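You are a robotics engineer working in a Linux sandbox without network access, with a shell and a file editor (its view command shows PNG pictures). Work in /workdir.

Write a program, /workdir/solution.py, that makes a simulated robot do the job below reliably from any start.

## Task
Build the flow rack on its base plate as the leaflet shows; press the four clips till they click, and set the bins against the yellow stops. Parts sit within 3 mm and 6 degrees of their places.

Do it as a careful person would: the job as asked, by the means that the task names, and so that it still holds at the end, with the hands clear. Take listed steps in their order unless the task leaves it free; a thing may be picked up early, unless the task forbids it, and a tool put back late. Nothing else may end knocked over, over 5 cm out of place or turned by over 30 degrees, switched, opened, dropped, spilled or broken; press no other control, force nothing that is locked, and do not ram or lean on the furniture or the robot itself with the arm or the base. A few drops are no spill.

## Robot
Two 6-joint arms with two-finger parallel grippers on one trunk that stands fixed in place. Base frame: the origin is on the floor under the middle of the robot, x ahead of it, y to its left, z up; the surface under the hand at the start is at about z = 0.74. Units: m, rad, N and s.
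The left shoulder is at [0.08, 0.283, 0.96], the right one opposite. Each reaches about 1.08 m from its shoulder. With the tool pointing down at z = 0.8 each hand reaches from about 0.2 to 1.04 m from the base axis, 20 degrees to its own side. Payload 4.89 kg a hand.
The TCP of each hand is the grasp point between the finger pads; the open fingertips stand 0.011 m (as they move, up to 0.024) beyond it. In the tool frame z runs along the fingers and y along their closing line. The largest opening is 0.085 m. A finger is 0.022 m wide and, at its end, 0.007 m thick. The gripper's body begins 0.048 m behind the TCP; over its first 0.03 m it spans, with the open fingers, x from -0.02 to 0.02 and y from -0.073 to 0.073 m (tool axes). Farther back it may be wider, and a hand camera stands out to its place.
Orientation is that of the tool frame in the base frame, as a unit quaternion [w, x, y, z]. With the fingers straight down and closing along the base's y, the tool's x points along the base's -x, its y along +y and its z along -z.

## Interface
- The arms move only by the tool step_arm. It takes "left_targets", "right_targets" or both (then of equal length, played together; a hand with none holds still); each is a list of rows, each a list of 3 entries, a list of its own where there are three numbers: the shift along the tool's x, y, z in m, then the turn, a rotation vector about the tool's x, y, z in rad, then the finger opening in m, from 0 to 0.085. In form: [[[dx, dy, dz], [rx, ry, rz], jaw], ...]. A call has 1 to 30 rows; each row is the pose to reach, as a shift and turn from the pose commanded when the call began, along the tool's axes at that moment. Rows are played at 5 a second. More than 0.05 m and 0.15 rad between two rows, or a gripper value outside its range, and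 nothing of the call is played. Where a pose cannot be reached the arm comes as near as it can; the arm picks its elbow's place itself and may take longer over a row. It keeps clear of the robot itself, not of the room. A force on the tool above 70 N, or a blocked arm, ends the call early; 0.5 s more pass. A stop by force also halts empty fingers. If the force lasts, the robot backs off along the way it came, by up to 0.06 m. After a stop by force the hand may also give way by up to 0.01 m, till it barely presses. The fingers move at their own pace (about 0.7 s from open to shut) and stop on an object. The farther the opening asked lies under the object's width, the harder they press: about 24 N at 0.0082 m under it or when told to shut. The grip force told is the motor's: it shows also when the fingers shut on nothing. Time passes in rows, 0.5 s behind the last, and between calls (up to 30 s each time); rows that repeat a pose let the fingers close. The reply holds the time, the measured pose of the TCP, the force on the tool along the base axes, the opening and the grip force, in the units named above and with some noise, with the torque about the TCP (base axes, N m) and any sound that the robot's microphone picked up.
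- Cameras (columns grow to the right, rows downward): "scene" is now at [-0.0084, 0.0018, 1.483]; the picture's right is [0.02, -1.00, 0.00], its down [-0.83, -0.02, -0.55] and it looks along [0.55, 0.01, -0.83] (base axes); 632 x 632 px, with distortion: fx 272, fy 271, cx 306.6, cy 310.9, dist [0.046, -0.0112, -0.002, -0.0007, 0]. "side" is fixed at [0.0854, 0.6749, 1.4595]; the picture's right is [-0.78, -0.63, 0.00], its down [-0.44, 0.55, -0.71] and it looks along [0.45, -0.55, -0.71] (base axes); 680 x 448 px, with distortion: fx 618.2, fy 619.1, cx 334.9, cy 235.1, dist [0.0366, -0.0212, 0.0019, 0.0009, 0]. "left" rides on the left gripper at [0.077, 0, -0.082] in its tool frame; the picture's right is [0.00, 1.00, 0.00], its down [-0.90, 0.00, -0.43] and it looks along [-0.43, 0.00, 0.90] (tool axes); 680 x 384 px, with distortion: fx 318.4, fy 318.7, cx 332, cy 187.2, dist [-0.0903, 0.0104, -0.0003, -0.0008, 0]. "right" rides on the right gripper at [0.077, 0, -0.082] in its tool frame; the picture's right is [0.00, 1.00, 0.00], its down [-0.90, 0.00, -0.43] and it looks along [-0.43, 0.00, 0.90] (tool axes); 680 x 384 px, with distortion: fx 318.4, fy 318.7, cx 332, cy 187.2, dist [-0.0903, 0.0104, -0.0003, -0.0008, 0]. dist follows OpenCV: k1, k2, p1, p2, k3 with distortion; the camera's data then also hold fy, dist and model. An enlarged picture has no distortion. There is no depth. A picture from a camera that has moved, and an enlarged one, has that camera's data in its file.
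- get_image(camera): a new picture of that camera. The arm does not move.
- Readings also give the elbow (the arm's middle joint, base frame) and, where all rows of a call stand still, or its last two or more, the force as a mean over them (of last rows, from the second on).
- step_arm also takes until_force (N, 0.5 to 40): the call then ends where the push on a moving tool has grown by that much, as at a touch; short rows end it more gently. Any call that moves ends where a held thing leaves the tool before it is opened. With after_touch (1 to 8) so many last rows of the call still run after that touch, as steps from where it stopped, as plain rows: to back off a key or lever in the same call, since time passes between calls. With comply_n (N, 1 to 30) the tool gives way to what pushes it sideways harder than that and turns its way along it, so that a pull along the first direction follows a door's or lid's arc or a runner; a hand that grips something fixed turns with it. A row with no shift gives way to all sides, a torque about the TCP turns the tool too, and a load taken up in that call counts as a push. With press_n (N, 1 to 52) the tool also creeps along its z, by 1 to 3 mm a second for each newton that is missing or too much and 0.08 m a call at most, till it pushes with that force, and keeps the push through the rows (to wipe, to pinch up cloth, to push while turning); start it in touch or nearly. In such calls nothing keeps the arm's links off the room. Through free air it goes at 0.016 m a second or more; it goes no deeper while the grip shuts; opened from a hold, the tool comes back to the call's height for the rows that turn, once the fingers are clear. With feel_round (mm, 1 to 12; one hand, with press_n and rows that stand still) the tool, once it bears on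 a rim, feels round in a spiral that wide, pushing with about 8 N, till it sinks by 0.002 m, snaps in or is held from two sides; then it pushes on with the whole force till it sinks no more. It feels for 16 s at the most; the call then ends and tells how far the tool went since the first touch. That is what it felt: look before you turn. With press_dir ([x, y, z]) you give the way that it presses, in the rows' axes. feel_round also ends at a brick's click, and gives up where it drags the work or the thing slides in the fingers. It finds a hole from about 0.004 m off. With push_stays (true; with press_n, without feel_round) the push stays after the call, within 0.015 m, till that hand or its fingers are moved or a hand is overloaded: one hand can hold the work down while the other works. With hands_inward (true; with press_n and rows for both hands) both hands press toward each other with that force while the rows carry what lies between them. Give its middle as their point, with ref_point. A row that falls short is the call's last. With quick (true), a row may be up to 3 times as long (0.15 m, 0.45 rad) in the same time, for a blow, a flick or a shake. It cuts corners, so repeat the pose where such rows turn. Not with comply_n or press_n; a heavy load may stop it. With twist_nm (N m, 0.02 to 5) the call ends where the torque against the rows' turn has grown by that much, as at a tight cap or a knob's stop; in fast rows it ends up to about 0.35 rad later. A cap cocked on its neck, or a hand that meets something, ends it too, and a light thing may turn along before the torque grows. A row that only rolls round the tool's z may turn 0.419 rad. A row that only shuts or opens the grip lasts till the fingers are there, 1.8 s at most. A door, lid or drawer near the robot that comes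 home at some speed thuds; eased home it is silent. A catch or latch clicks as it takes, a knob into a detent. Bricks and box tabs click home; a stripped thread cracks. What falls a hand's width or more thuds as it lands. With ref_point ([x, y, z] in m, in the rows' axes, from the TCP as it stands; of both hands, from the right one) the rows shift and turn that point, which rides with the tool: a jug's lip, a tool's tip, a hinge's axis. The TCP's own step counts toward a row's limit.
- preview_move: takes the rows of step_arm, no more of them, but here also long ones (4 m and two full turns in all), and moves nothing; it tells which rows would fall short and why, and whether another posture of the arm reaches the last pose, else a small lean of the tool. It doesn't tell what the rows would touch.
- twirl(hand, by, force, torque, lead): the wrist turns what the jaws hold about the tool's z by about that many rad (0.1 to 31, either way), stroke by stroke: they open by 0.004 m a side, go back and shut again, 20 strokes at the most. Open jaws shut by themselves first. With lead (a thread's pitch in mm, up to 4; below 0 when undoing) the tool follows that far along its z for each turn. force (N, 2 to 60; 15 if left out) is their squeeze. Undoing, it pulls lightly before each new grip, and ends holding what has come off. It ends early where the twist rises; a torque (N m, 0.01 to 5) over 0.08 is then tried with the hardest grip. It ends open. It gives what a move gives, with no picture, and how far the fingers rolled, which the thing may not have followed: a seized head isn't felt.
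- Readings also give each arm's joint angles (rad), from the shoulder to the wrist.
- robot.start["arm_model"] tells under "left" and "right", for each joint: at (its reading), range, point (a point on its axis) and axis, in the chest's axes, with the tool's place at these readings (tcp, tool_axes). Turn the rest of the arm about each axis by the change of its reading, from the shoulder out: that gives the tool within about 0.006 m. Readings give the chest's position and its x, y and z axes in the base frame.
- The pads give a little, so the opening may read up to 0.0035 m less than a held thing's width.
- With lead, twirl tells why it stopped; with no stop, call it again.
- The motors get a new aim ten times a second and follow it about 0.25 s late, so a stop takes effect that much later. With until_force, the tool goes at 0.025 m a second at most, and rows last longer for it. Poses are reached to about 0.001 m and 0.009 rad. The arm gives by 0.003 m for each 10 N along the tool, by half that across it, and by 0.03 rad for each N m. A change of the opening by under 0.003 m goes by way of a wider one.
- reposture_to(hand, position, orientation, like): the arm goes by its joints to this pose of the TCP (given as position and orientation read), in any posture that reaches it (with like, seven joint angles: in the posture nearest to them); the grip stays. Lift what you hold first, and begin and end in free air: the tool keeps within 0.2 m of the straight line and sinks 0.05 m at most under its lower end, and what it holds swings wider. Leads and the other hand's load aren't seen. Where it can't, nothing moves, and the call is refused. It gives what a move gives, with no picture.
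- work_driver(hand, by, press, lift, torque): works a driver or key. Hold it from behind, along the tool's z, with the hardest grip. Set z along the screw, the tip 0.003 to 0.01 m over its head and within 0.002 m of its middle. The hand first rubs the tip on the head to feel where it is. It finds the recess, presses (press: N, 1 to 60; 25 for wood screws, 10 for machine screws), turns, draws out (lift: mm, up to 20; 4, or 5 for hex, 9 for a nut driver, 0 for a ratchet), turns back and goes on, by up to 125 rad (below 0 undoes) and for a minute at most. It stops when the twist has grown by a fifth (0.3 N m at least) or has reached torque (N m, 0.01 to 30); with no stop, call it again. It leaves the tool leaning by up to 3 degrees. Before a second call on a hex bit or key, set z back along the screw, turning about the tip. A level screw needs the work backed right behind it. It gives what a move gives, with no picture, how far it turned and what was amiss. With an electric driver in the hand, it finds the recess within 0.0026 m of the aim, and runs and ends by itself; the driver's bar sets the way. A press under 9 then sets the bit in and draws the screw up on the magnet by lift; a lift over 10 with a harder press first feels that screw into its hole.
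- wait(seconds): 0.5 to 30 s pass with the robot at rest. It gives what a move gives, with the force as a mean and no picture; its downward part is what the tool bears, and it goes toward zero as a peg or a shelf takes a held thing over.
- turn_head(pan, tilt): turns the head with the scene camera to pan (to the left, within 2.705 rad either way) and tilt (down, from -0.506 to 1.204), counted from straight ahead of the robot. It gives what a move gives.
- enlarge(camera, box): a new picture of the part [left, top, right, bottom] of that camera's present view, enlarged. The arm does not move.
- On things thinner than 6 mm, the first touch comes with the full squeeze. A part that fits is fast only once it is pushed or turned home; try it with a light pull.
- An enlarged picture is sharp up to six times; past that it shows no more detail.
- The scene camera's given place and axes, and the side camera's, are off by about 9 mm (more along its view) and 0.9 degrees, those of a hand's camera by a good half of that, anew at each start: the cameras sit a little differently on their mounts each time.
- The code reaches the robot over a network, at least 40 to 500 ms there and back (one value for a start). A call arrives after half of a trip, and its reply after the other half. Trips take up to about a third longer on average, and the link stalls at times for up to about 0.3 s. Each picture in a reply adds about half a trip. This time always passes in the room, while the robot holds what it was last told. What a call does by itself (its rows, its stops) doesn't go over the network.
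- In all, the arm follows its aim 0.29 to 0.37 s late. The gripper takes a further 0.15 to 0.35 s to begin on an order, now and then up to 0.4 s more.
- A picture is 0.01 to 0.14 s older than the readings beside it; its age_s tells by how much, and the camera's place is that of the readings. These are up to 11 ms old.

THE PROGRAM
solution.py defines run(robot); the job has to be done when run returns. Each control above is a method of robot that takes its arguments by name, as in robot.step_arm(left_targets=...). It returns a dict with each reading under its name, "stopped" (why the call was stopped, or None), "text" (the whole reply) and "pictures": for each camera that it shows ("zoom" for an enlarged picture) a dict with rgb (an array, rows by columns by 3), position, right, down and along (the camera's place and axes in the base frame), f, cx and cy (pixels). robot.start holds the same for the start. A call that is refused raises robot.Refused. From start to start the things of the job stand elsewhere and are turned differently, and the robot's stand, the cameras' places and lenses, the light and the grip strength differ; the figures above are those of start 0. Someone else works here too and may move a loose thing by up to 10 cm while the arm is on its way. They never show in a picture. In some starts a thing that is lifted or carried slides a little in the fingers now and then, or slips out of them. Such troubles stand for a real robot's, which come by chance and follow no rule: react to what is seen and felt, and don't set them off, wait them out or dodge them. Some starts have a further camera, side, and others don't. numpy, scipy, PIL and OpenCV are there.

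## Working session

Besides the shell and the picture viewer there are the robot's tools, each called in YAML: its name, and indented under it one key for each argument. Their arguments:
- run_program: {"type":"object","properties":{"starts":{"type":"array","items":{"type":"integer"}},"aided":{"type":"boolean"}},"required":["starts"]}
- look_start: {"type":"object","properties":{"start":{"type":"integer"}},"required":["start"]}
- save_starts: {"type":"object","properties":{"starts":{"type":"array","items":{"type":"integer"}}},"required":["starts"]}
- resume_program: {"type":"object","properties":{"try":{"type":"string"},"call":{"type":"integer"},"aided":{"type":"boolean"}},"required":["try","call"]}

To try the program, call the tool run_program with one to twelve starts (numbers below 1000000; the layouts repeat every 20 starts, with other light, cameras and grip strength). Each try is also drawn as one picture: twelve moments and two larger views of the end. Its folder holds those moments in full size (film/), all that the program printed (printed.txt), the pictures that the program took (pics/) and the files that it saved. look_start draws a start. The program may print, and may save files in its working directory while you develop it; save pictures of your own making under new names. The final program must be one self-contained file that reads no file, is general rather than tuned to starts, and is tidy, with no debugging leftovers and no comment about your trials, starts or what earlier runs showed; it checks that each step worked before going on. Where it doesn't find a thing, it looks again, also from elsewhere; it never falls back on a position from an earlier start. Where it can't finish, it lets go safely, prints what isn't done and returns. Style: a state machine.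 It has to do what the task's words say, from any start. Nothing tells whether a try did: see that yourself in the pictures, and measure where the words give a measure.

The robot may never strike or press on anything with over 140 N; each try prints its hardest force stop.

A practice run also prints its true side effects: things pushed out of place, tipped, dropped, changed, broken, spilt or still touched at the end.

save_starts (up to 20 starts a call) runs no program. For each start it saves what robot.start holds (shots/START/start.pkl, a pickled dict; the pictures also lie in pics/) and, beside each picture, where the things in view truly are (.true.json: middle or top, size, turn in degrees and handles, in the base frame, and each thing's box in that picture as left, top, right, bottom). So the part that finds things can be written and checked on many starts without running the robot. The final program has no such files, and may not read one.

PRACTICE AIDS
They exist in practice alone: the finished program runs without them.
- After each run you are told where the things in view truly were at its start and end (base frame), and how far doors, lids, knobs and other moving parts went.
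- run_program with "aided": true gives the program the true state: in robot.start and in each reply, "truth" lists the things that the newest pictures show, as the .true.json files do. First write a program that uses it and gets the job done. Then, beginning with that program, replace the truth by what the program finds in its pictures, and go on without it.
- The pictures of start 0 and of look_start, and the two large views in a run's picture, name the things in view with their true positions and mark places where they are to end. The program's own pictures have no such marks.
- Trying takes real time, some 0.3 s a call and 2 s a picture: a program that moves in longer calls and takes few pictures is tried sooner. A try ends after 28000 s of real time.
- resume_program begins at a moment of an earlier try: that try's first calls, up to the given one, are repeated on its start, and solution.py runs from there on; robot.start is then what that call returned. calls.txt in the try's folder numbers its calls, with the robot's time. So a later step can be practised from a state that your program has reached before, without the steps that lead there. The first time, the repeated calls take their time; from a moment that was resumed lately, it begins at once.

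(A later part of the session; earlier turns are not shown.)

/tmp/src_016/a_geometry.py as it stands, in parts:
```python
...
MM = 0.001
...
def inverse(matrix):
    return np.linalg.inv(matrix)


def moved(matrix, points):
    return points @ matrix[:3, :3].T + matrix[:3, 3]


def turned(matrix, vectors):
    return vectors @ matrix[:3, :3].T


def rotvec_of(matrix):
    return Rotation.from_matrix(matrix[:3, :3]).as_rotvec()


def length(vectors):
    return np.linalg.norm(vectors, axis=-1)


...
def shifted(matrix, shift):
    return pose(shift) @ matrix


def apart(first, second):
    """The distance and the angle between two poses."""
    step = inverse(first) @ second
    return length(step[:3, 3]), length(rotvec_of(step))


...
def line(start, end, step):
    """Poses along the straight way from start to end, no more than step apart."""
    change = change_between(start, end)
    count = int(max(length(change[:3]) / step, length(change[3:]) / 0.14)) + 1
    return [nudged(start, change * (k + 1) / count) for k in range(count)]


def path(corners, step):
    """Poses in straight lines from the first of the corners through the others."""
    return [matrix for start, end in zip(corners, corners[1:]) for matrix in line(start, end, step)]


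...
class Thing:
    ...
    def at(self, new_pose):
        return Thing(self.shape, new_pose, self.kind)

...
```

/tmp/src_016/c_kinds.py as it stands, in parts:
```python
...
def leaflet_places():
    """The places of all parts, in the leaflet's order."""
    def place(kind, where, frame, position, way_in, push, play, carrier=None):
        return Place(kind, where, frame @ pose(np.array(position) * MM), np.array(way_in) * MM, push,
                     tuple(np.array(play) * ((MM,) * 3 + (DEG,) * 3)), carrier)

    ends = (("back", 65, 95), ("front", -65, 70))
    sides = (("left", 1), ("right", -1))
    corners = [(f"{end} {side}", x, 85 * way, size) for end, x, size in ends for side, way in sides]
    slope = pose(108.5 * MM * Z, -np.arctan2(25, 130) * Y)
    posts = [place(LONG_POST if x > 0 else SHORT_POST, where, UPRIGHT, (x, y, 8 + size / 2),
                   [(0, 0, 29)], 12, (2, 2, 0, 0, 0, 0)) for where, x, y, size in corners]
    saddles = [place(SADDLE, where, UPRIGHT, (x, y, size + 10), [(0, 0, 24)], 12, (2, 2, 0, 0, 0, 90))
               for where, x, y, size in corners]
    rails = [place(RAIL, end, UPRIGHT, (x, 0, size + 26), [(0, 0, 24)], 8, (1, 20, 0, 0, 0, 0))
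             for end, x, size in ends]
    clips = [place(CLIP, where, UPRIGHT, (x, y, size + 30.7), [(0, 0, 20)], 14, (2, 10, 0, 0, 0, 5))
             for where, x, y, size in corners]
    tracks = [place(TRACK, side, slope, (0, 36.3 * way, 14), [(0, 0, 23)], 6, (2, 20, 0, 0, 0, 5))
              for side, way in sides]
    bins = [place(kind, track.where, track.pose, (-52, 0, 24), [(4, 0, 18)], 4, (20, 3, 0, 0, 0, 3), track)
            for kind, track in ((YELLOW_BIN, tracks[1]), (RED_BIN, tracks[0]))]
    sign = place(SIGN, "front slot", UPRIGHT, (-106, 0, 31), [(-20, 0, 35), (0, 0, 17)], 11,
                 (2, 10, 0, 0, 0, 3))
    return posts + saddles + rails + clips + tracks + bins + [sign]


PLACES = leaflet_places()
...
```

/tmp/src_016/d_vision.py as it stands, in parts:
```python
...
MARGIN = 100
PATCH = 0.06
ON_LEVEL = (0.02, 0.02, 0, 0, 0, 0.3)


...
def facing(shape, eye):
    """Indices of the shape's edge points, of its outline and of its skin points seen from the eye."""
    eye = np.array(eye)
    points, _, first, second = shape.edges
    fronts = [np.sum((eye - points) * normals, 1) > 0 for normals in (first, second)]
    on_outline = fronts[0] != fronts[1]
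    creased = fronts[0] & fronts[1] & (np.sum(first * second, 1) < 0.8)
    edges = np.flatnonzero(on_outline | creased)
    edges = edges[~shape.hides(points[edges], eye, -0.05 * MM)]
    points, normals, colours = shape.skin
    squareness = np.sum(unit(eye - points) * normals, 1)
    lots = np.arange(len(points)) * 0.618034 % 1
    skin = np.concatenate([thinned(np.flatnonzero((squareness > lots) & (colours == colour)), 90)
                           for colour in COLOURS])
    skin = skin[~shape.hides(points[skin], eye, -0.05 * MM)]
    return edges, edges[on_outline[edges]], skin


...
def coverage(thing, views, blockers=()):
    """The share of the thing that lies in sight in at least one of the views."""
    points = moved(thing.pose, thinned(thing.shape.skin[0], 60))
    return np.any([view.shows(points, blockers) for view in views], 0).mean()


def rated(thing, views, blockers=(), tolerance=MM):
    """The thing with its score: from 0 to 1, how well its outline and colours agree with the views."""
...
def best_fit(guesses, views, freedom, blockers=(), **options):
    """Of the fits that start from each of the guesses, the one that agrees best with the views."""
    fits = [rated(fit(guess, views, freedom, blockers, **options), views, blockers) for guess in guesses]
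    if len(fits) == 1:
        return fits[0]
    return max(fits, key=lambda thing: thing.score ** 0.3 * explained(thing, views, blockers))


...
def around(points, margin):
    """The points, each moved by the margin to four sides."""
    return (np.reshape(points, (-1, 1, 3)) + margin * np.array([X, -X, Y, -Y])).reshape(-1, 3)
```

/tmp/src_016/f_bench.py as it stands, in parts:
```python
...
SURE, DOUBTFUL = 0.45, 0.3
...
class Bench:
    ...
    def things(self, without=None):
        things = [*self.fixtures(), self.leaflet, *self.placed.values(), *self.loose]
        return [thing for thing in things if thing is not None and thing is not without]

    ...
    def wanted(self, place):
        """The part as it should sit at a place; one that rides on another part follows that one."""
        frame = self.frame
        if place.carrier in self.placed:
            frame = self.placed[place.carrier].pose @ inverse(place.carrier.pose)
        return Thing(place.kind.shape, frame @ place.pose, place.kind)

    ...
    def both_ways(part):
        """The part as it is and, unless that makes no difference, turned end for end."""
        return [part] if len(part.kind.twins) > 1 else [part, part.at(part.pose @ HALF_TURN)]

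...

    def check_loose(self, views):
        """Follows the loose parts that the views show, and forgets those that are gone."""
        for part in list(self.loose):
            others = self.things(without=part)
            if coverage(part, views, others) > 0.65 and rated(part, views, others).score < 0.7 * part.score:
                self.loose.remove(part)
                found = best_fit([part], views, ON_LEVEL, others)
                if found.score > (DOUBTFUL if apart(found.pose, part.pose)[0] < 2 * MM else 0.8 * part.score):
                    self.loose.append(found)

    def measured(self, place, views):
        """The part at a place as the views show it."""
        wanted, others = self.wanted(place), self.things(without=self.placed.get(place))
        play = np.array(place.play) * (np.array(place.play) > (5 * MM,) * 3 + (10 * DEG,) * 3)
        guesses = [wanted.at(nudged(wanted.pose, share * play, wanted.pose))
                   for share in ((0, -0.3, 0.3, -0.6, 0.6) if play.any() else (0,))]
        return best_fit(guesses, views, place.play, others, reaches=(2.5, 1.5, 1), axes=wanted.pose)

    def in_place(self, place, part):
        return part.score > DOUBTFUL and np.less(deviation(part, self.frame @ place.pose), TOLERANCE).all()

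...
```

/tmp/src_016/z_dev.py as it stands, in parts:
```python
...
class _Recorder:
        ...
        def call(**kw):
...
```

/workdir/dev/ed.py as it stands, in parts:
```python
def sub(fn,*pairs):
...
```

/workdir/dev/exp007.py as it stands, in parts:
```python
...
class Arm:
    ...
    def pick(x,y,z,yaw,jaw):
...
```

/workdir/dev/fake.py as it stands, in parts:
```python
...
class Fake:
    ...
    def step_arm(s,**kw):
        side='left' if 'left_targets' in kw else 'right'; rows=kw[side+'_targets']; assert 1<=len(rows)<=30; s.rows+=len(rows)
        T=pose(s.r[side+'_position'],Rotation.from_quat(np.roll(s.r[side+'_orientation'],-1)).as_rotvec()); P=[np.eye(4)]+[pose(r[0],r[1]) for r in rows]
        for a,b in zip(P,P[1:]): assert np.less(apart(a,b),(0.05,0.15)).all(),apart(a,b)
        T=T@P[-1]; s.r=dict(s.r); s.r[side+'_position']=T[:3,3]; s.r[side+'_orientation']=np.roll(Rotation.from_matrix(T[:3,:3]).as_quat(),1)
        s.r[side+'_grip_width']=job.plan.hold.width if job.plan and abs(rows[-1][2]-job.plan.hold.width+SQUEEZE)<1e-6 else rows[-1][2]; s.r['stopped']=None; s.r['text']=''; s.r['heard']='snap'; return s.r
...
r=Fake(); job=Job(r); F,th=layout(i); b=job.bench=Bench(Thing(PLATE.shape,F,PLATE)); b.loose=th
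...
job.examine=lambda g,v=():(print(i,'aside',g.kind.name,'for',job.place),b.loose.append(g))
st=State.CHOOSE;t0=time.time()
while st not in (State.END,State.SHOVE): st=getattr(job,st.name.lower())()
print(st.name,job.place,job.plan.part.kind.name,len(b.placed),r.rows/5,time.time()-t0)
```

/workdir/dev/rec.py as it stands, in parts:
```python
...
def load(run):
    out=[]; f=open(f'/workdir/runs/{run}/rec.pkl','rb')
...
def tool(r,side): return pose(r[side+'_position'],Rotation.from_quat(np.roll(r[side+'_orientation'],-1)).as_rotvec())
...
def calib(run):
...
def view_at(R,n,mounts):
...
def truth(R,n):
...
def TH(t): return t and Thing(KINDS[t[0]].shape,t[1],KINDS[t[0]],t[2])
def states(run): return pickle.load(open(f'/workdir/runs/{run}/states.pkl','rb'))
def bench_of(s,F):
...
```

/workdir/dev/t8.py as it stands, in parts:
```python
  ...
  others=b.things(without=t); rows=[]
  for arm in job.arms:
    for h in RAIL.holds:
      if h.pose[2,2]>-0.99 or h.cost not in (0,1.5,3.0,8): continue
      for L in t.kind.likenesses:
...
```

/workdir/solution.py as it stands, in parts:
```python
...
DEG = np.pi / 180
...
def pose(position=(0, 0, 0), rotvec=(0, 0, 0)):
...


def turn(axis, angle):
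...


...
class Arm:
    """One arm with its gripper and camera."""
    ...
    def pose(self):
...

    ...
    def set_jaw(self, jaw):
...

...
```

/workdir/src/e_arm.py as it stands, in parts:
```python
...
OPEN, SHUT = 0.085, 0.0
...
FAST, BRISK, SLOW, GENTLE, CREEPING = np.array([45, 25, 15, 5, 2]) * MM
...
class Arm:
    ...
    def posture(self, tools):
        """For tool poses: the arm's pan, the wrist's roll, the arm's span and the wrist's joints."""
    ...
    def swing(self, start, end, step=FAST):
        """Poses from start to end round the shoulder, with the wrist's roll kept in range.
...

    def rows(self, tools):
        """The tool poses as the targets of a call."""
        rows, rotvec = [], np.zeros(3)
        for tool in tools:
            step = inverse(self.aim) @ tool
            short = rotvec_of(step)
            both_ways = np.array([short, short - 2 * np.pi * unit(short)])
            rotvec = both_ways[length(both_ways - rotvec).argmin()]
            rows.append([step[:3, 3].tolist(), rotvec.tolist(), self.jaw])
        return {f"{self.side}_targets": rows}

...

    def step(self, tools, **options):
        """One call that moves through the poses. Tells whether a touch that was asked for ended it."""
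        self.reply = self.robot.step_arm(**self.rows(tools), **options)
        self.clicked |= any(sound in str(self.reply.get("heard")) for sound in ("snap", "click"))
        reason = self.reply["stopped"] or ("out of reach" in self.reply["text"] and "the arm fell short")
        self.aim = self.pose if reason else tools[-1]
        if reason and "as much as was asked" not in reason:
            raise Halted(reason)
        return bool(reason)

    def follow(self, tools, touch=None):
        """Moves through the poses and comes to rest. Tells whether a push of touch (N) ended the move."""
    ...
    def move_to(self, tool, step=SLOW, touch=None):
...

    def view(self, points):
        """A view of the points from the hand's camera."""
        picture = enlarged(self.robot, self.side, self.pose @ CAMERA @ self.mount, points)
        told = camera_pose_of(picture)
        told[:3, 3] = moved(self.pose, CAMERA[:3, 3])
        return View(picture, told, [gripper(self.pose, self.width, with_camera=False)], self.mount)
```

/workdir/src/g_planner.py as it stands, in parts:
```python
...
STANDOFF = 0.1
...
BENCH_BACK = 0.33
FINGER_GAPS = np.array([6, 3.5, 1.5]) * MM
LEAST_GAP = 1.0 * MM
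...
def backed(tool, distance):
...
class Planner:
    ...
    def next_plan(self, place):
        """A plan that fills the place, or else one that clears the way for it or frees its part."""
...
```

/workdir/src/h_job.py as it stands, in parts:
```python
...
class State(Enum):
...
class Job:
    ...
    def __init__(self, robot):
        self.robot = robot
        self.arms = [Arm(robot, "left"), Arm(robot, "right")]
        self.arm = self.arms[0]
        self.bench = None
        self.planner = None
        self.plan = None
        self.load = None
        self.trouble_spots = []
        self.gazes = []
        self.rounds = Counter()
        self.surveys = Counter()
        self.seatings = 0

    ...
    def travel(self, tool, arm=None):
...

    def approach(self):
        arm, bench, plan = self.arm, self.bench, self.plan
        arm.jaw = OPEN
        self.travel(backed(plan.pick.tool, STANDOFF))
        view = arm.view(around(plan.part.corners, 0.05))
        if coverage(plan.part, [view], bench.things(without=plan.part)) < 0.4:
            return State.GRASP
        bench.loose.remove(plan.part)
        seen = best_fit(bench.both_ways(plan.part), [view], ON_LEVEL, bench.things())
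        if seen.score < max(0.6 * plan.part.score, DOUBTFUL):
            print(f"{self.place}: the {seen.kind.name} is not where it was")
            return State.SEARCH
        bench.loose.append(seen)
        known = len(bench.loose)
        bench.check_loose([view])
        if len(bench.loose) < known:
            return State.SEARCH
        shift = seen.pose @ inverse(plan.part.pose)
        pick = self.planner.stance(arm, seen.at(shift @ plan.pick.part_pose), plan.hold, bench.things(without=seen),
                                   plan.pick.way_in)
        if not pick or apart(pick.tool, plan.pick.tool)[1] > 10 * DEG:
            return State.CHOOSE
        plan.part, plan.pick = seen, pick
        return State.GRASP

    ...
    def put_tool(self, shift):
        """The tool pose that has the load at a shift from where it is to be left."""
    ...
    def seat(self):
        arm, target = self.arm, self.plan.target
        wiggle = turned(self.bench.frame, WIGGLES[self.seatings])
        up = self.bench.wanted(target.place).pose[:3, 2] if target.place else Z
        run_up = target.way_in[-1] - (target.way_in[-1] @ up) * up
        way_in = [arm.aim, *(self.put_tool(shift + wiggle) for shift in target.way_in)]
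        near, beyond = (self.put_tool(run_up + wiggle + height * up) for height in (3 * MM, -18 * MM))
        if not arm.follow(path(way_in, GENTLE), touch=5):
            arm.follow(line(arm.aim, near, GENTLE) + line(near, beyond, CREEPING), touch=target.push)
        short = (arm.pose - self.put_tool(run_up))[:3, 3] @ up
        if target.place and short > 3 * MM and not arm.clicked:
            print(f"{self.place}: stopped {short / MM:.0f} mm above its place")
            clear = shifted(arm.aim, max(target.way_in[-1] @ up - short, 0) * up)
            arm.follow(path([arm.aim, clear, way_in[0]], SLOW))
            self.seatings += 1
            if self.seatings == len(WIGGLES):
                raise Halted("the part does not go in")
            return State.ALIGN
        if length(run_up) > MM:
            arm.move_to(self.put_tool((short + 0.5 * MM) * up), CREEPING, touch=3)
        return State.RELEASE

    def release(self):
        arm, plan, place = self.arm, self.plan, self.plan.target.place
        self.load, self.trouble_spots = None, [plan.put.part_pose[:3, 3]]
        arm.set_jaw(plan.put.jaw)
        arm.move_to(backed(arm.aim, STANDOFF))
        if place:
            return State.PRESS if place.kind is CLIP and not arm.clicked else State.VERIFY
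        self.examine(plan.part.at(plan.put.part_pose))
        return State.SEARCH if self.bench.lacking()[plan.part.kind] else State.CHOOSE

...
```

View /tmp/a.png

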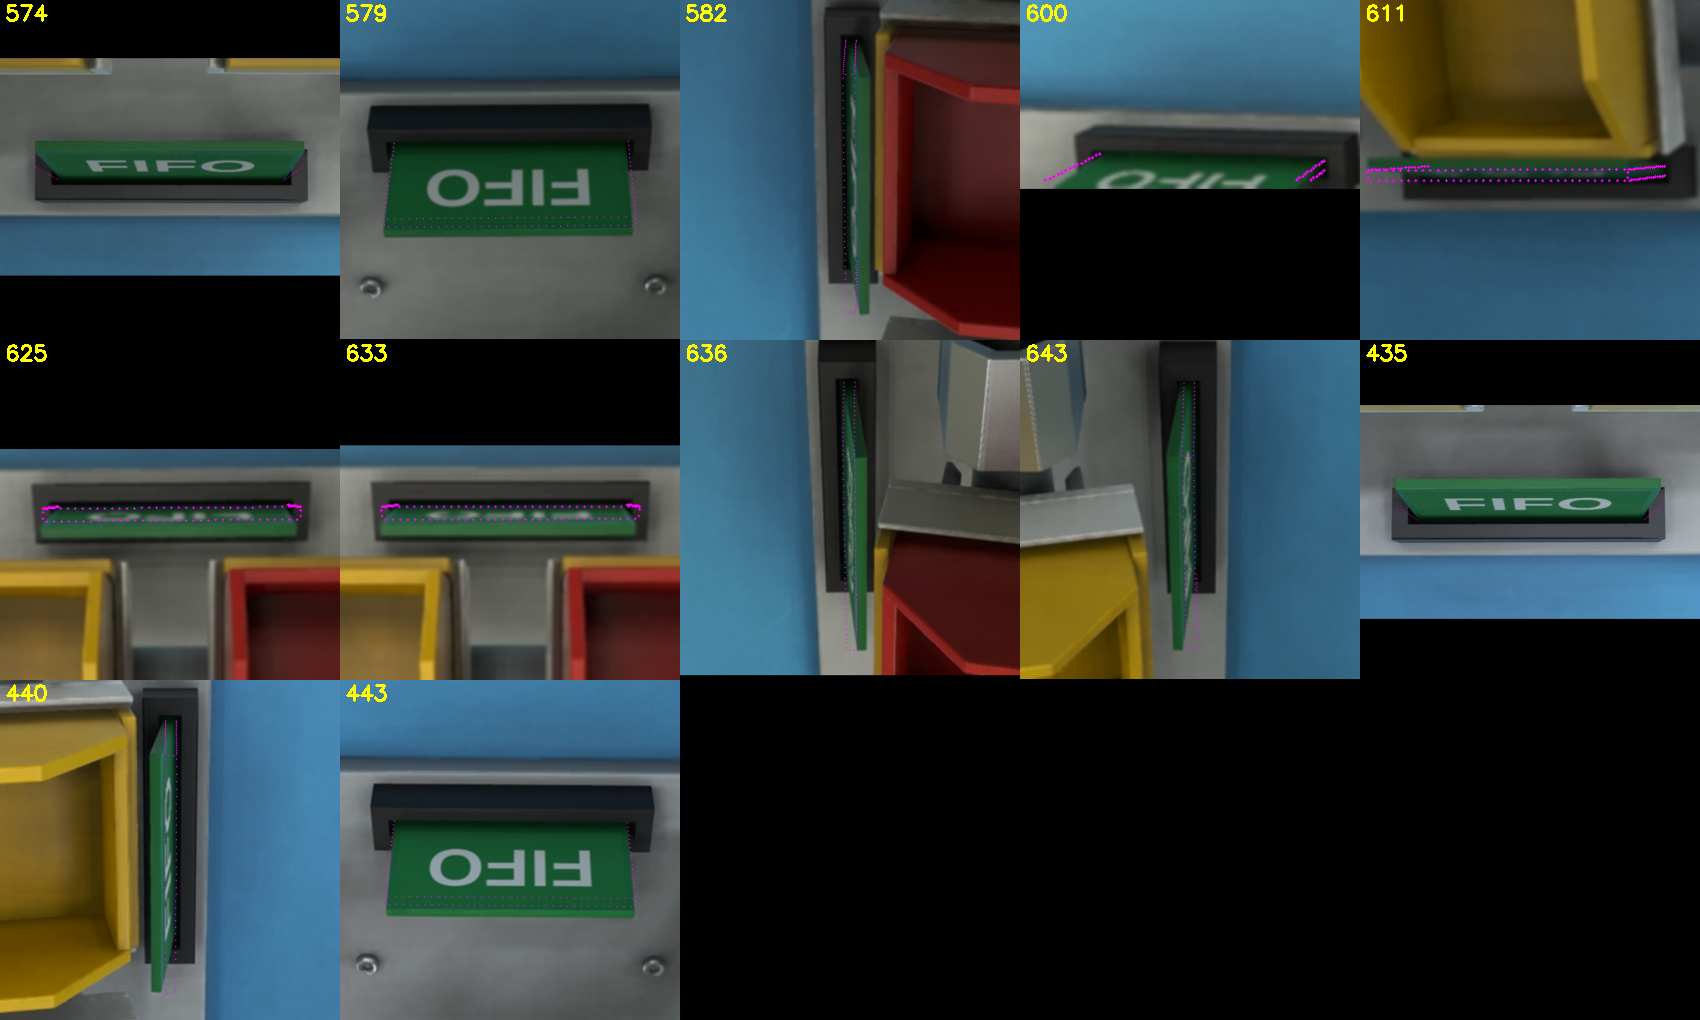

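```bash
cd /workdir/dev && python3 - <<'EOF'
from ed import sub
sub('c_kinds.py','''[(-20, 0, 35), (0, 0, 17)], 11,
                 (2, 10, 0, 0, 0, 3))''','''[(-20, 0, 35), (0, 0, 17)], 11,
                 (5.2, 2, 0, 0, 12, 3))''')
sub('d_vision.py','lots = np.arange(len(points)) * 0.618034 % 1','lots = np.maximum(np.arange(len(points)) * 0.618034 % 1, GRAZING)',
'PATCH = 0.06\n','PATCH = 0.06\nGRAZING = 0.2  # A face seen less squarely than this mirrors its surroundings.\n')
sub('g_planner.py','FINGER_GAPS = np.array([6, 3.5, 1.5]) * MM','FINGER_GAPS = np.array([6, 3.5, 1.9]) * MM  # Fingers told to open by less go by way of a wider opening.')
sub('f_bench.py',
('    def check_loose','    def measured'),
'''    def check_loose(self, views):
        """Follows the loose parts that the views show; forgets those that are gone and tells where they were."""
        spots = []
        for part in list(self.loose):
            others = self.things(without=part)
            if coverage(part, views, others) > 0.65 and rated(part, views, others).score < 0.7 * part.score:
                self.loose.remove(part)
                found = best_fit([part], views, ON_LEVEL, others)
                if found.score > (DOUBTFUL if apart(found.pose, part.pose)[0] < 2 * MM else 0.8 * part.score):
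                    self.loose.append(found)
                else:
                    spots.append(part.position)
        return spots

''')
sub('h_job.py',
('    def approach(self):','        shift = seen.pose @ inverse'),
'''    def approach(self):
        """Looks at the part from above its hold. What this view leaves in doubt is searched for, once."""
        arm, bench, plan = self.arm, self.bench, self.plan
        arm.jaw = OPEN
        self.travel(backed(plan.pick.tool, STANDOFF))
        view = arm.view(around(plan.part.corners, 0.05))
        searched, self.doubted = length(plan.part.position - self.doubted) < 3 * MM, np.inf
        if searched or coverage(plan.part, [view], bench.things(without=plan.part)) < 0.4:
            return State.GRASP
        bench.loose.remove(plan.part)
        seen = best_fit(bench.both_ways(plan.part), [view], ON_LEVEL, bench.things())
        if seen.score < max(0.6 * plan.part.score, SURE):
            print(f"{self.place}: the {seen.kind.name} is not seen where it was")
            self.doubted = plan.part.position
            return State.SEARCH
        bench.loose.append(seen)
        if spots := bench.check_loose([view]):
            self.doubted, self.trouble_spots = seen.position, spots
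            return State.SEARCH
''',
'        self.trouble_spots = []\n','        self.trouble_spots = []\n        self.doubted = np.inf\n',
('        near, beyond = ','        if target.place and short > 3'),
'''        if not arm.follow(path(way_in, GENTLE), touch=5):
            self.push_down(self.put_tool(run_up), up)
        short = (arm.pose - self.put_tool(run_up))[:3, 3] @ up
''',
'''    def release(self):''','''    def push_down(self, home, up):
        """Lowers the load till it bears; where it is slowed by the mouth of its place, it is pushed again."""
        arm, target = self.arm, self.plan.target
        for _ in range(4 if target.place else 1):
            before = (arm.pose - home)[:3, 3] @ up
            arm.move_to(shifted(arm.aim, -(before + 18 * MM) * up), CREEPING, touch=target.push)
            if arm.clicked or not 3 * MM < (arm.pose - home)[:3, 3] @ up < before - 0.5 * MM:
                break

    def release(self):''')
EOF
export OMP_NUM_THREADS=1; cat > tsign.py <<'EOF'
from rec import *
for run in sorted(d.split('/')[-2] for d in glob.glob('../runs/015_*/states.pkl')+glob.glob('../runs/009_*/states.pkl')):
    S=states(run); s=[s for s in S if s[0]=='verify' and s[1]['place']==18]
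    if not s: continue
    R=load(run); F,M=calib(run); a,b=s[0][1:]; B=bench_of(a,F); w=B.wanted(PLACES[-1]); out=[]; V=[]
    for n in range(a['n']+1,min(len(R),644)):
        if R[n][0]=='enlarge':
            v=view_at(R,n,M)
            if coverage(w,[v],B.things())>.5:
                V.append(v)
    for vs in [[v] for v in V]+[V[i:i+2] for i in range(len(V)-1)]:
        m=B.measured(PLACES[-1],vs); d=inverse(w.pose)@m.pose
        out.append(f"{'+'*(len(vs)-1)}s{m.score:.2f}/{d[0,3]*1e3:.1f}/{np.degrees(rotvec_of(d)[1]):.1f}{'' if B.in_place(PLACES[-1],m) else '!!'}")
    print(run,*out)
EOF
python3 tsign.py
```

```text
009_start10 s0.87/-0.5/-0.1 s0.84/-0.7/-0.0 s0.85/0.1/0.1 s0.85/0.6/-0.2 +s0.87/-0.5/-0.1 +s0.64/-0.0/0.4 +s0.91/0.4/-0.2
009_start2 s0.87/-0.1/0.1 s0.86/0.2/-0.4 +s0.83/-0.2/0.1
009_start3 s0.88/2.1/5.5!! s0.86/1.4/5.8!! +s0.85/2.1/5.3!!
009_start4 s0.88/1.1/2.9 s0.89/1.0/2.9 s0.89/1.0/3.3 +s0.92/1.1/2.9 +s0.93/1.0/3.2
009_start7 s0.88/1.3/2.3 s0.89/0.7/2.3 +s0.79/1.3/2.2
009_start9 s0.88/0.2/0.0 s0.83/-0.7/0.4 +s0.71/0.2/-0.0
015_start22 s0.89/2.1/5.9!! s0.88/1.8/5.9!! s0.90/2.3/5.4!! +s0.90/2.1/5.9!! +s0.91/1.9/5.8!!
015_start25 s0.84/0.0/1.7 s0.75/0.1/1.8 +s0.79/0.0/1.7
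015_start28 s0.87/1.6/5.3!! s0.89/2.3/4.2 s0.84/1.9/5.1!! s0.48/0.0/1.7 s0.86/1.9/5.3!! s0.85/1.9/5.2!! s0.86/1.2/4.9 s0.86/2.1/4.9 +s0.90/1.7/5.5!! +s0.91/2.0/5.0 +s0.67/-0.6/0.6!! +s0.77/1.7/5.7!! +s0.90/1.9/5.2!! +s0.73/1.3/4.9 +s0.74/1.5/4.3!!
015_start33 s0.35/-8.2/5.0!! s0.77/-0.2/0.0 s0.68/-0.1/-0.3 s0.28/-3.5/-8.6!! s0.86/-0.1/-0.0 s0.84/-0.4/-0.5 s0.86/-0.4/-0.4 +s0.82/-0.5/1.5 +s0.76/-0.2/-0.1 +s0.69/-0.0/-0.4 +s0.83/-0.1/0.0 +s0.84/-0.4/-0.2 +s0.89/-0.4/-0.5
015_start36 s0.87/0.5/0.3 s0.86/-0.1/-1.0 +s0.74/0.4/0.3
015_start37 s0.85/0.9/1.7 s0.77/-0.2/2.1 +s0.77/0.9/1.6
015_start38 s0.86/0.2/-0.3 s0.84/-0.0/-0.1 +s0.89/0.2/-0.3
```

```bash
cd /workdir/dev; export OMP_NUM_THREADS=1; cat > tsign2.py <<'EOF'
from rec import *
for run in sys.argv[1:]:
    S=states(run); s=[s for s in S if s[0]=='release' and s[1]['place']==18 and s[1]['plan']['to_place']]
    if not s: continue
    R=load(run); F,M=calib(run); a,b=s[0][1:]; out=[]
    off=np.mean([moved(inverse(F),np.array(x['centre'])) for x in truth(R,len(R)-1) if 'post' in x['name']],0)
    for n in range(a['n']-1,b['n']+2):
        x=[x for x in truth(R,n) if 'sign' in x['name']]
        out.append(round(moved(inverse(F),np.array(x[0]['centre']))[0]*1e3+106,1) if x else None)
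    L=TH(a['load']); hand=[round((inverse(F)@tool(R[n][2],a['side'])@L.pose)[0,3]*1e3+106,1) for n in (a['n']-1,a['n'],a['n']+1)]
    B=bench_of(a,F); m=B.measured(PLACES[-1],[view_at(R,b['n']+1,M)]); d=inverse(B.wanted(PLACES[-1]).pose)@m.pose
    print(run,'lean',np.degrees(rotvec_of(d)[1]).round(1),'true x',*out,'hand',*hand,'F',turned(inverse(F),np.array(R[a['n']][2][a['side']+'_ft_force'])).round(1),'off',(off[0]*1e3).round(1),'grip',R[a['n']][2][a['side']+'_gripper_force'])
print(x)
EOF
python3 tsign2.py $(cd ../runs; ls 015_*/states.pkl 009_*/states.pkl | cut -d/ -f1)
```

```text
009_start10 lean -0.1 true x 1.8 0.4 0.4 0.4 0.4 hand 1.0 -0.2 0.4 F [ 0.2 -0.1 -0.2] off 0.5 grip 34.8
009_start2 lean 0.1 true x 0.5 0.5 0.5 0.5 0.5 hand 0.3 -0.0 -0.0 F [0.4 0.5 1. ] off 0.1 grip 24.7
009_start3 lean 5.5 true x -1.0 -0.3 2.6 2.6 2.6 hand -0.5 0.4 0.4 F [-0.9 -0.6  1.6] off 0.5 grip 27.4
009_start4 lean 2.9 true x -0.4 0.3 1.0 1.0 1.0 hand -0.5 0.1 0.1 F [0.1 0.1 0.4] off 0.3 grip 40.9
009_start7 lean 2.3 true x 0.8 0.1 0.8 0.8 0.8 hand 1.2 0.2 0.5 F [ 0.3 -0.7  0.6] off -0.0 grip 34.0
009_start9 lean 0.0 true x -1.5 0.6 0.6 0.6 0.6 hand -0.9 0.6 0.6 F [ 1.  -1.3  1.5] off 0.7 grip 29.7
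015_start22 lean 5.9 true x -0.6 -0.6 1.5 1.5 1.5 hand 0.7 1.2 0.3 F [2.3 1.6 1.1] off 0.1 grip 25.3
015_start25 lean 1.7 true x -0.1 -0.1 -0.1 -0.1 -0.1 hand -0.2 -0.4 -0.5 F [-0.2  0.   0.1] off -0.1 grip 39.6
015_start28 lean 5.3 true x -1.4 0.1 2.2 2.2 2.2 hand -0.1 0.8 -0.8 F [ 0.1 -0.5  0.8] off 0.6 grip 20.5
015_start33 lean 5.0 true x -0.2 -0.2 -0.2 -0.2 -0.2 hand -0.6 -0.7 0.8 F [-2.3  0.8  0.2] off -0.7 grip 40.6
015_start36 lean 0.3 true x -1.6 -0.2 -0.2 -0.2 -0.2 hand -0.1 0.7 -1.0 F [ 1.6 -2.5  1. ] off 0.4 grip 41.6
015_start37 lean 1.7 true x 0.9 -0.1 -0.1 -0.1 -0.1 hand 1.4 -0.3 -0.3 F [0.  1.1 1.5] off -0.1 grip 39.3
015_start38 lean -0.3 true x -0.1 -0.1 -0.1 -0.1 -0.1 hand 0.5 0.4 0.4 F [-0.  -0.3  0.9] off -0.1 grip 42.2
[{'name': 'green sign', 'centre': [0.39, -0.29, 0.771], 'size': [0.07, 0.003, 0.046], 'yaw': 90.0, 'tilt': 0, 'foot_top_z': [0.748, 0.794]}]
```

```bash
cd /workdir/dev; export OMP_NUM_THREADS=1; sed -i "s/out.append(round(moved(inverse(F),np.array(x\[0\]\['centre'\]))\[0\]\*1e3+106,1) if x else None)/out.append(f\"{moved(inverse(F),np.array(x[0]['centre']))[0]*1e3+106:.1f}|{x[0]['tilt']}|{x[0]['centre'][2]*1e3-771:.0f}\" if x else None)/; s/for n in range(a\['n'\]-1,b\['n'\]+2)/for n in range(a['n']-1,b['n']+1)/; s/^print(x)//" tsign2.py; python3 tsign2.py $(cd ../runs; ls 015_*/states.pkl 009_*/states.pkl 012_*/states.pkl 008_*/states.pkl | cut -d/ -f1)
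```

```text
008_start1 lean 13.7 true x 1.1|0|17 -1.0|0|0 -1.0|0|0 -1.0|0|0 hand 0.1 -1.4 -0.9 F [ 0.6 -0.6  0.8] off -0.2 grip 35.0
008_start8 lean 0.3 true x 0.3|0|18 0.3|0|0 0.3|0|0 0.3|0|0 hand -0.3 -0.1 0.6 F [-0.1 -0.8  1.2] off -0.0 grip 34.8
009_start10 lean -0.1 true x 1.8|0|17 0.4|0|0 0.4|0|0 0.4|0|0 hand 1.0 -0.2 0.4 F [ 0.2 -0.1 -0.2] off 0.5 grip 34.8
009_start2 lean 0.1 true x 0.5|0|17 0.5|0|0 0.5|0|0 0.5|0|0 hand 0.3 -0.0 -0.0 F [0.4 0.5 1. ] off 0.1 grip 24.7
009_start3 lean 5.5 true x -1.0|1|16 -0.3|1|0 2.6|6|0 2.6|6|0 hand -0.5 0.4 0.4 F [-0.9 -0.6  1.6] off 0.5 grip 27.4
009_start4 lean 2.9 true x -0.4|0|17 0.3|0|0 1.0|3|0 1.0|3|0 hand -0.5 0.1 0.1 F [0.1 0.1 0.4] off 0.3 grip 40.9
009_start7 lean 2.3 true x 0.8|0|15 0.1|0|0 0.8|2|0 0.8|2|0 hand 1.2 0.2 0.5 F [ 0.3 -0.7  0.6] off -0.0 grip 34.0
009_start9 lean 0.0 true x -1.5|0|17 0.6|0|0 0.6|0|0 0.6|0|0 hand -0.9 0.6 0.6 F [ 1.  -1.3  1.5] off 0.7 grip 29.7
012_start0 lean 1.3 true x -0.4|2|15 -0.4|1|0 0.6|3|0 0.6|3|0 hand 0.5 0.2 -0.1 F [ 1.  -0.2  1.7] off -0.4 grip 23.9
012_start1 lean 4.4 true x 1.1|0|15 0.4|2|0 1.1|4|0 1.1|4|0 hand 0.2 0.6 0.4 F [-0.4  0.6  1.8] off -0.2 grip 34.5
012_start16 lean 3.3 true x 0.2|2|17 0.9|2|0 2.3|6|0 2.3|6|0 hand 0.2 1.0 0.2 F [ 1.7 -0.1  1.1] off 0.5 grip 30.7
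012_start19 lean 2.8 true x -0.7|3|17 0.0|2|0 1.4|4|0 1.4|4|0 hand -0.6 0.5 0.4 F [0.7 0.6 1.1] off -0.1 grip 37.3
015_start22 lean 5.9 true x -0.6|0|17 -0.6|0|0 1.5|6|0 1.5|6|0 hand 0.7 1.2 0.3 F [2.3 1.6 1.1] off 0.1 grip 25.3
015_start25 lean 1.7 true x -0.1|0|17 -0.1|0|0 -0.1|2|0 -0.1|2|0 hand -0.2 -0.4 -0.5 F [-0.2  0.   0.1] off -0.1 grip 39.6
015_start28 lean 5.3 true x -1.4|0|16 0.1|1|0 2.2|5|0 2.2|5|0 hand -0.1 0.8 -0.8 F [ 0.1 -0.5  0.8] off 0.6 grip 20.5
015_start33 lean 5.0 true x -0.2|0|16 -0.2|0|0 -0.2|0|0 -0.2|0|0 hand -0.6 -0.7 0.8 F [-2.3  0.8  0.2] off -0.7 grip 40.6
015_start36 lean 0.3 true x -1.6|0|17 -0.2|1|0 -0.2|0|0 -0.2|0|0 hand -0.1 0.7 -1.0 F [ 1.6 -2.5  1. ] off 0.4 grip 41.6
015_start37 lean 1.7 true x 0.9|0|16 -0.1|0|0 -0.1|2|0 -0.1|2|0 hand 1.4 -0.3 -0.3 F [0.  1.1 1.5] off -0.1 grip 39.3
015_start38 lean -0.3 true x -0.1|0|18 -0.1|0|0 -0.1|0|0 -0.1|0|0 hand 0.5 0.4 0.4 F [-0.  -0.3  0.9] off -0.1 grip 42.2
```

```bash
cd /workdir/dev; export OMP_NUM_THREADS=1; cat > mkexp.py <<'EOF'
from rec import *
run=sys.argv[1]; S=states(run); F,M=calib(run)
a=[s for s in S if s[0]=='release' and s[1]['place']==18 and s[1]['plan']['to_place']][0][1]
src=''.join(open(f).read() for f in sorted(glob.glob('/workdir/src/[a-g]_*.py')))
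src+=f"\nF=np.array({F.tolist()})\nPUT=np.array({a['plan']['put'].tolist()})\nSIDE='{a['side']}'\n"+open('exp_body.py').read()
open('/workdir/solution.py','w').write(src); print(a['n'])
EOF
cat > exp_body.py <<'EOF'
def run(robot):
    arm=Arm(robot,SIDE); arm.jaw=.058; rng=np.random.default_rng(1); res={}
    foot=F@pose((-.106,0,.008))
    def state():
        x=[x for x in arm.reply['truth'] if 'sign' in x['name']][0]
        p=moved(inverse(foot),np.array(x['centre'])); return x['tilt']*(1 if p[0]>0 else -1),p
    lean=lambda T,d:foot@turn(Y,d*DEG)@inverse(foot)@T
    robot.get_image(camera=SIDE); arm.set_jaw(.082)
    for rep in range(6):
        for v in range(5):
            t,p=state(); off=turned(F,np.array([0,p[1],0]))
            arm.move_to(shifted(lean(PUT,t),off)); arm.set_jaw(.058)
            arm.move_to(shifted(arm.aim,.016*Z),GENTLE)
            T=shifted(lean(PUT,-2.5 if v==3 else 0),turned(F,np.append(rng.uniform(-.7,.7,2)*MM,0)))
            arm.move_to(shifted(T,.017*Z))
            for k in range(4):
                arm.move_to(shifted(arm.aim,(T[2,3]-.018-arm.aim[2,3])*Z),CREEPING,touch=11)
                if arm.pose[2,3]-T[2,3]<.003: break
            t0=state()[0]; h=arm.pose[2,3]-T[2,3]
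            if v==1:
                arm.reply=robot.step_arm(**{SIDE+'_targets':[[[0,0,0],[0,0,0],j] for j in np.arange(.062,.0825,.001)]})
            if v==2: arm.move_to(shifted(arm.aim,.0006*Z))
            if v==4: arm.move_to(shifted(arm.aim,.002*Z))
            arm.set_jaw(.082)
            res.setdefault(v,[]).append(f'{k}p{h*1e3:.0f}:{t0}>{state()[0]}')
    for v in res: print(v,*res[v])
EOF
python3 mkexp.py 015_start22
```

```text
432
```

resume_program:
  try: "015_start22"
  call: 432
  aided: true

```text
start 22: the program ran to its end; ended at 1308 s after 203 calls; force stops 0; side effects: none; picture: runs/016_start22/film.png
truly, at the start (base frame, m): long cream post middle [0.5, -0.119, 0.787], turned 31.0 degrees; black pipe saddle middle [0.519, 0.036, 0.762], turned 119.0 degrees; long cream post middle [0.403, 0.012, 0.787], turned 44.0 degrees; black pipe saddle middle [0.594, -0.175, 0.762], turned -56.0 degrees; short blue post middle [0.481, 0.076, 0.775], turned -55.0 degrees; black pipe saddle middle [0.344, 0.086, 0.762], turned -43.0 degrees; short blue post middle [0.595, -0.082, 0.775], turned -28.0 degrees; black pipe saddle middle [0.639, -0.223, 0.762], turned 106.0 degrees; grey pipe rail middle [0.542, 0.216, 0.76], turned 45.0 degrees; grey pipe rail middle [0.716, 0.071, 0.762], turned 107.0 degrees; white glide track middle [0.512, 0.309, 0.759], turned -37.0 degrees; small red bin middle [0.389, 0.169, 0.761], turned 42.0 degrees; white glide track middle [0.877, -0.057, 0.759], turned -33.0 degrees; small yellow bin middle [0.691, -0.137, 0.761], turned 75.0 degrees; green sign middle [0.492, -0.059, 0.766], turned -45.0 degrees; steel pipe clip middle [0.483, -0.003, 0.753], turned -135.0 degrees
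truly, at the end (base frame, m): long cream post middle [0.648, 0.216, 0.795], turned 68.0 degrees; black pipe saddle middle [0.556, 0.124, 0.82], turned 135.0 degrees; long cream post middle [0.768, 0.096, 0.795], turned 70.0 degrees; black pipe saddle middle [0.768, 0.096, 0.845], turned -45.0 degrees; short blue post middle [0.676, 0.004, 0.783], turned -59.0 degrees; black pipe saddle middle [0.648, 0.216, 0.845], turned -45.0 degrees; short blue post middle [0.556, 0.124, 0.783], turned -11.0 degrees; black pipe saddle middle [0.676, 0.004, 0.82], turned 135.0 degrees; grey pipe rail middle [0.617, 0.064, 0.836], turned 135.0 degrees; grey pipe rail middle [0.708, 0.157, 0.861], turned 135.0 degrees; white glide track middle [0.635, 0.134, 0.862], turned -45.0 degrees; small red bin middle [0.597, 0.094, 0.876], turned -45.0 degrees; white glide track middle [0.687, 0.082, 0.862], turned -45.0 degrees; small yellow bin middle [0.647, 0.043, 0.876], turned -45.0 degrees; green sign middle [0.588, 0.036, 0.771], turned 135.0 degrees; steel pipe clip middle [0.556, 0.124, 0.841], turned 135.0 degrees
0 0p0:1>2 0p2:1>1 0p0:0>5 0p0:1>5 0p1:0>-5 0p-0:0>0
1 0p0:-4>-4 1p-0:-2>-3 0p-0:0>0 0p-0:1>-2 1p-1:0>0 0p0:0>1
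2 0p-0:0>0 0p0:0>-3 0p-0:0>0 0p1:1>2 0p-0:0>0 0p0:0>4
3 1p-1:2>-3 0p-1:2>-2 0p-0:-3>-3 0p1:-2>-2 0p0:-3>-6 0p-1:3>-6
4 0p1:1>0 0p1:1>0 0p-0:0>1 0p0:0>0 0p-0:1>0 0p-0:1>2
```

```bash
cd /workdir/dev; export OMP_NUM_THREADS=1; python3 - <<'EOF'
s=open('exp_body.py').read()
s=s.replace('range(6)','range(12)').replace('range(5)','range(4)').replace('-2.5 if v==3 else 0','0').replace('default_rng(1)','default_rng(2)')
a=s.index('            if v==1:'); b=s.index('            arm.set_jaw(.082)\n            res')
s=s[:a]+'''            if v in (0,2): arm.move_to(shifted(arm.aim,.002*Z))
            if v==3: arm.move_to(shifted(arm.aim,.0035*Z))
            if v in (1,2):
                arm.reply=robot.step_arm(**{SIDE+'_targets':[[[0,0,0],[0,0,0],j] for j in np.arange(.062,.0825,.001)]})
'''+s[b:]
s=s.replace("f'{k}p{h*1e3:.0f}:{t0}>{state()[0]}'","f'{\"p\"*k}{\"!\"*int(h>.003)}{t0}>{state()[0]}'")
open('exp_body.py','w').write(s)
EOF
python3 mkexp.py 015_start22
```

```text
432
```

resume_program:
  try: "015_start22"
  call: 432
  aided: true

```text
start 22: the program ran to its end; ended at 1654 s after 359 calls; force stops 0; side effects: none; picture: runs/017_start22/film.png
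truly, at the start (base frame, m): long cream post middle [0.5, -0.119, 0.787], turned 31.0 degrees; black pipe saddle middle [0.519, 0.036, 0.762], turned 119.0 degrees; long cream post middle [0.403, 0.012, 0.787], turned 44.0 degrees; black pipe saddle middle [0.594, -0.175, 0.762], turned -56.0 degrees; short blue post middle [0.481, 0.076, 0.775], turned -55.0 degrees; black pipe saddle middle [0.344, 0.086, 0.762], turned -43.0 degrees; short blue post middle [0.595, -0.082, 0.775], turned -28.0 degrees; black pipe saddle middle [0.639, -0.223, 0.762], turned 106.0 degrees; grey pipe rail middle [0.542, 0.216, 0.76], turned 45.0 degrees; grey pipe rail middle [0.716, 0.071, 0.762], turned 107.0 degrees; white glide track middle [0.512, 0.309, 0.759], turned -37.0 degrees; small red bin middle [0.389, 0.169, 0.761], turned 42.0 degrees; white glide track middle [0.877, -0.057, 0.759], turned -33.0 degrees; small yellow bin middle [0.691, -0.137, 0.761], turned 75.0 degrees; green sign middle [0.492, -0.059, 0.766], turned -45.0 degrees; steel pipe clip middle [0.483, -0.003, 0.753], turned -135.0 degrees
truly, at the end (base frame, m): long cream post middle [0.648, 0.216, 0.795], turned 68.0 degrees; black pipe saddle middle [0.556, 0.124, 0.82], turned 135.0 degrees; long cream post middle [0.768, 0.096, 0.795], turned 70.0 degrees; black pipe saddle middle [0.768, 0.096, 0.845], turned -45.0 degrees; short blue post middle [0.676, 0.004, 0.783], turned -59.0 degrees; black pipe saddle middle [0.648, 0.216, 0.845], turned -45.0 degrees; short blue post middle [0.556, 0.124, 0.783], turned -11.0 degrees; black pipe saddle middle [0.676, 0.004, 0.82], turned 135.0 degrees; grey pipe rail middle [0.617, 0.064, 0.836], turned 135.0 degrees; grey pipe rail middle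 [0.708, 0.157, 0.861], turned 135.0 degrees; white glide track middle [0.635, 0.134, 0.862], turned -45.0 degrees; small red bin middle [0.597, 0.094, 0.876], turned -45.0 degrees; white glide track middle [0.687, 0.082, 0.862], turned -45.0 degrees; small yellow bin middle [0.647, 0.043, 0.876], turned -45.0 degrees; green sign middle [0.587, 0.034, 0.771], turned 135.0 degrees; steel pipe clip middle [0.556, 0.124, 0.841], turned 135.0 degrees
0 1>0 pp1>3 1>2 1>3 0>0 0>4 p-5>-6 0>2 1>0 0>2 1>0 0>5
1 p0>3 1>0 0>0 1>0 0>0 0>0 2>0 0>0 1>-2 p1>2 1>0 1>0
2 0>6 0>1 0>1 0>-5 0>0 0>0 p0>5 0>0 0>3 p1>4 0>0 0>0
3 -1>-2 0>0 1>0 1>1 0>2 0>2 0>0 pp1>2 1>0 1>3 0>4 0>-2
```

```bash
cd /workdir/dev && python3 - <<'EOF'
from ed import sub
sub('e_arm.py','''    def rows(self, tools):
        """The tool poses as the targets of a call."""
        rows, rotvec = [], np.zeros(3)
        for tool in tools:''','''    def rows(self, tools, jaws=None):
        """The tool poses, with these openings or else the present one, as the targets of a call."""
        rows, rotvec = [], np.zeros(3)
        for tool, jaw in zip(tools, jaws or itertools.repeat(self.jaw)):''',
'rotvec.tolist(), self.jaw])','rotvec.tolist(), jaw])',
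'def step(self, tools, **options):','def step(self, tools, jaws=None, **options):',
'step_arm(**self.rows(tools), **options)','step_arm(**self.rows(tools, jaws), **options)',
'''    def view(self, points):''','''    def ease_open(self, jaw):
        """Opens the fingers so slowly that what they held gets no kick."""
        jaws = np.linspace(self.jaw, jaw, 24).tolist()[4:]
        self.step([self.aim] * len(jaws), jaws)
        self.jaw = jaws[-1]

    def view(self, points):''')
sub('h_job.py','arm.set_jaw(plan.put.jaw)','arm.ease_open(plan.put.jaw)')
EOF
export OMP_NUM_THREADS=1; cat > t9.py <<'EOF'
import sys
src=open('fake.py').read().split('for p in PLACES[10:13]')[0]; exec(src)
P=job.planner; b.placed={p:b.wanted(p) for p in PLACES[:-1]}; foot=F@pose((-.106,0,.008))
for d in (5.7,-5.7):
    w=b.wanted(PLACES[-1]); b.loose=[w.at(foot@turn(Y,d*DEG)@inverse(foot)@w.pose)]; t0=time.time(); p=P.next_plan(PLACES[-1])
    tl=lambda s:round(np.degrees(np.arccos(-s.tool[2,2])))
    print(i,d,type(p).__name__,p and (p.arm.side,p.hold.cost,p.hold.width,str(p.target.place),tl(p.pick),tl(p.put),p.pick.gap,p.pick.way_in),round(time.time()-t0))
EOF
for i in 2 5 17; do python3 t9.py $i; done
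```

```text
2 5.7 Plan ('left', 4.0, 0.07, 'sign (front slot)', 39, 45, np.float64(0.006), ()) 1
2 -5.7 Plan ('left', 1.5, 0.07, 'sign (front slot)', 51, 45, np.float64(0.006), ()) 0
5 5.7 Plan ('left', 4.0, 0.07, 'sign (front slot)', 39, 45, np.float64(0.006), ()) 0
5 -5.7 Plan ('left', 1.5, 0.07, 'sign (front slot)', 51, 45, np.float64(0.006), ()) 0
17 5.7 Plan ('right', 4.0, 0.07, 'sign (front slot)', 39, 45, np.float64(0.006), ()) 1
17 -5.7 Plan ('right', 1.5, 0.07, 'sign (front slot)', 51, 45, np.float64(0.006), ()) 0
```

```bash
cd /workdir/dev; export OMP_NUM_THREADS=1; python3 - <<'EOF'
s=open('fake.py').read()
s=s.replace("        T=T@P[-1]; s.r","        s.deep=max(getattr(s,'deep',-1),moved(inverse(F),np.array([*job.arms[side=='right'].posture(T@np.array(P))[3],(T@np.array(P))[:,:3,3]]))[...,0].max())\n        T=T@P[-1]; s.r").replace("r.rows/5,time.time()-t0)","r.rows/5,round(time.time()-t0),'deep',r.deep.round(3))")
s=s.replace("st=State.CHOOSE;t0","for arm in job.arms:\n    raised=shifted(arm.aim,(arm.rest[2,3]-arm.aim[2,3])*Z); arm.follow(line(arm.aim,raised,FAST)+arm.swing(raised,arm.rest))\nst=State.CHOOSE;t0")
open('fake.py','w').write(s)
EOF
for i in 3 13 5 1; do echo $i; done | xargs -P2 -I{} sh -c 'python3 fake.py {} 2>&1 | tail -4 | sed "s/^/[{}] /"'; cat tid.py | head -30
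```

```text
[3] END None sign 19 435.2 13 deep 0.243
[13] END None sign 19 509.8 14 deep 0.193
[1] END None sign 19 524.0 9 deep 0.172
[5] END None sign 19 476.6 17 deep 0.195
"""suspects + identified on the views recorded after drops; plate and kit on the first views"""
from tfind import *
for run in sys.argv[1:]:
    R=load(run); S=states(run); F,M=calib(run)
    nm,a,b=[s for s in S if s[0]=='survey'][0]
    V=[view_at(R,n,M) for n in range(a['n']+1,b['n']+1) if R[n][0]=='enlarge']
    B=bench_of(b,F); old=B.loose; B.loose=[]; t0=time.time(); B.find_kit(V)
    print(run,'kit',len(B.loose),len(old),[round(t.score,2) for t in B.loose if t.kind is SHORT_POST],f'{time.time()-t0:.0f}s',flush=True)
    for n,kind,B,V,W,T in cases(run):
        t0=time.time(); d=lambda p:min([int(length(p-c)*1e3) for c in T],default=-1); out=''
        for s in B.suspects(kind,V[:2]):
            p=B.identified(s,V[:2]); out+=f' {d(s.position)}/{s.score:.2f}>'+(f'{d(p.position)}/{p.score:.2f} up{turned(inverse(p.pose),Z).round(2)}' if p else 'no')
            if p: break
        print(' ',n,kind.name,out,f'{time.time()-t0:.0f}s',flush=True)
```

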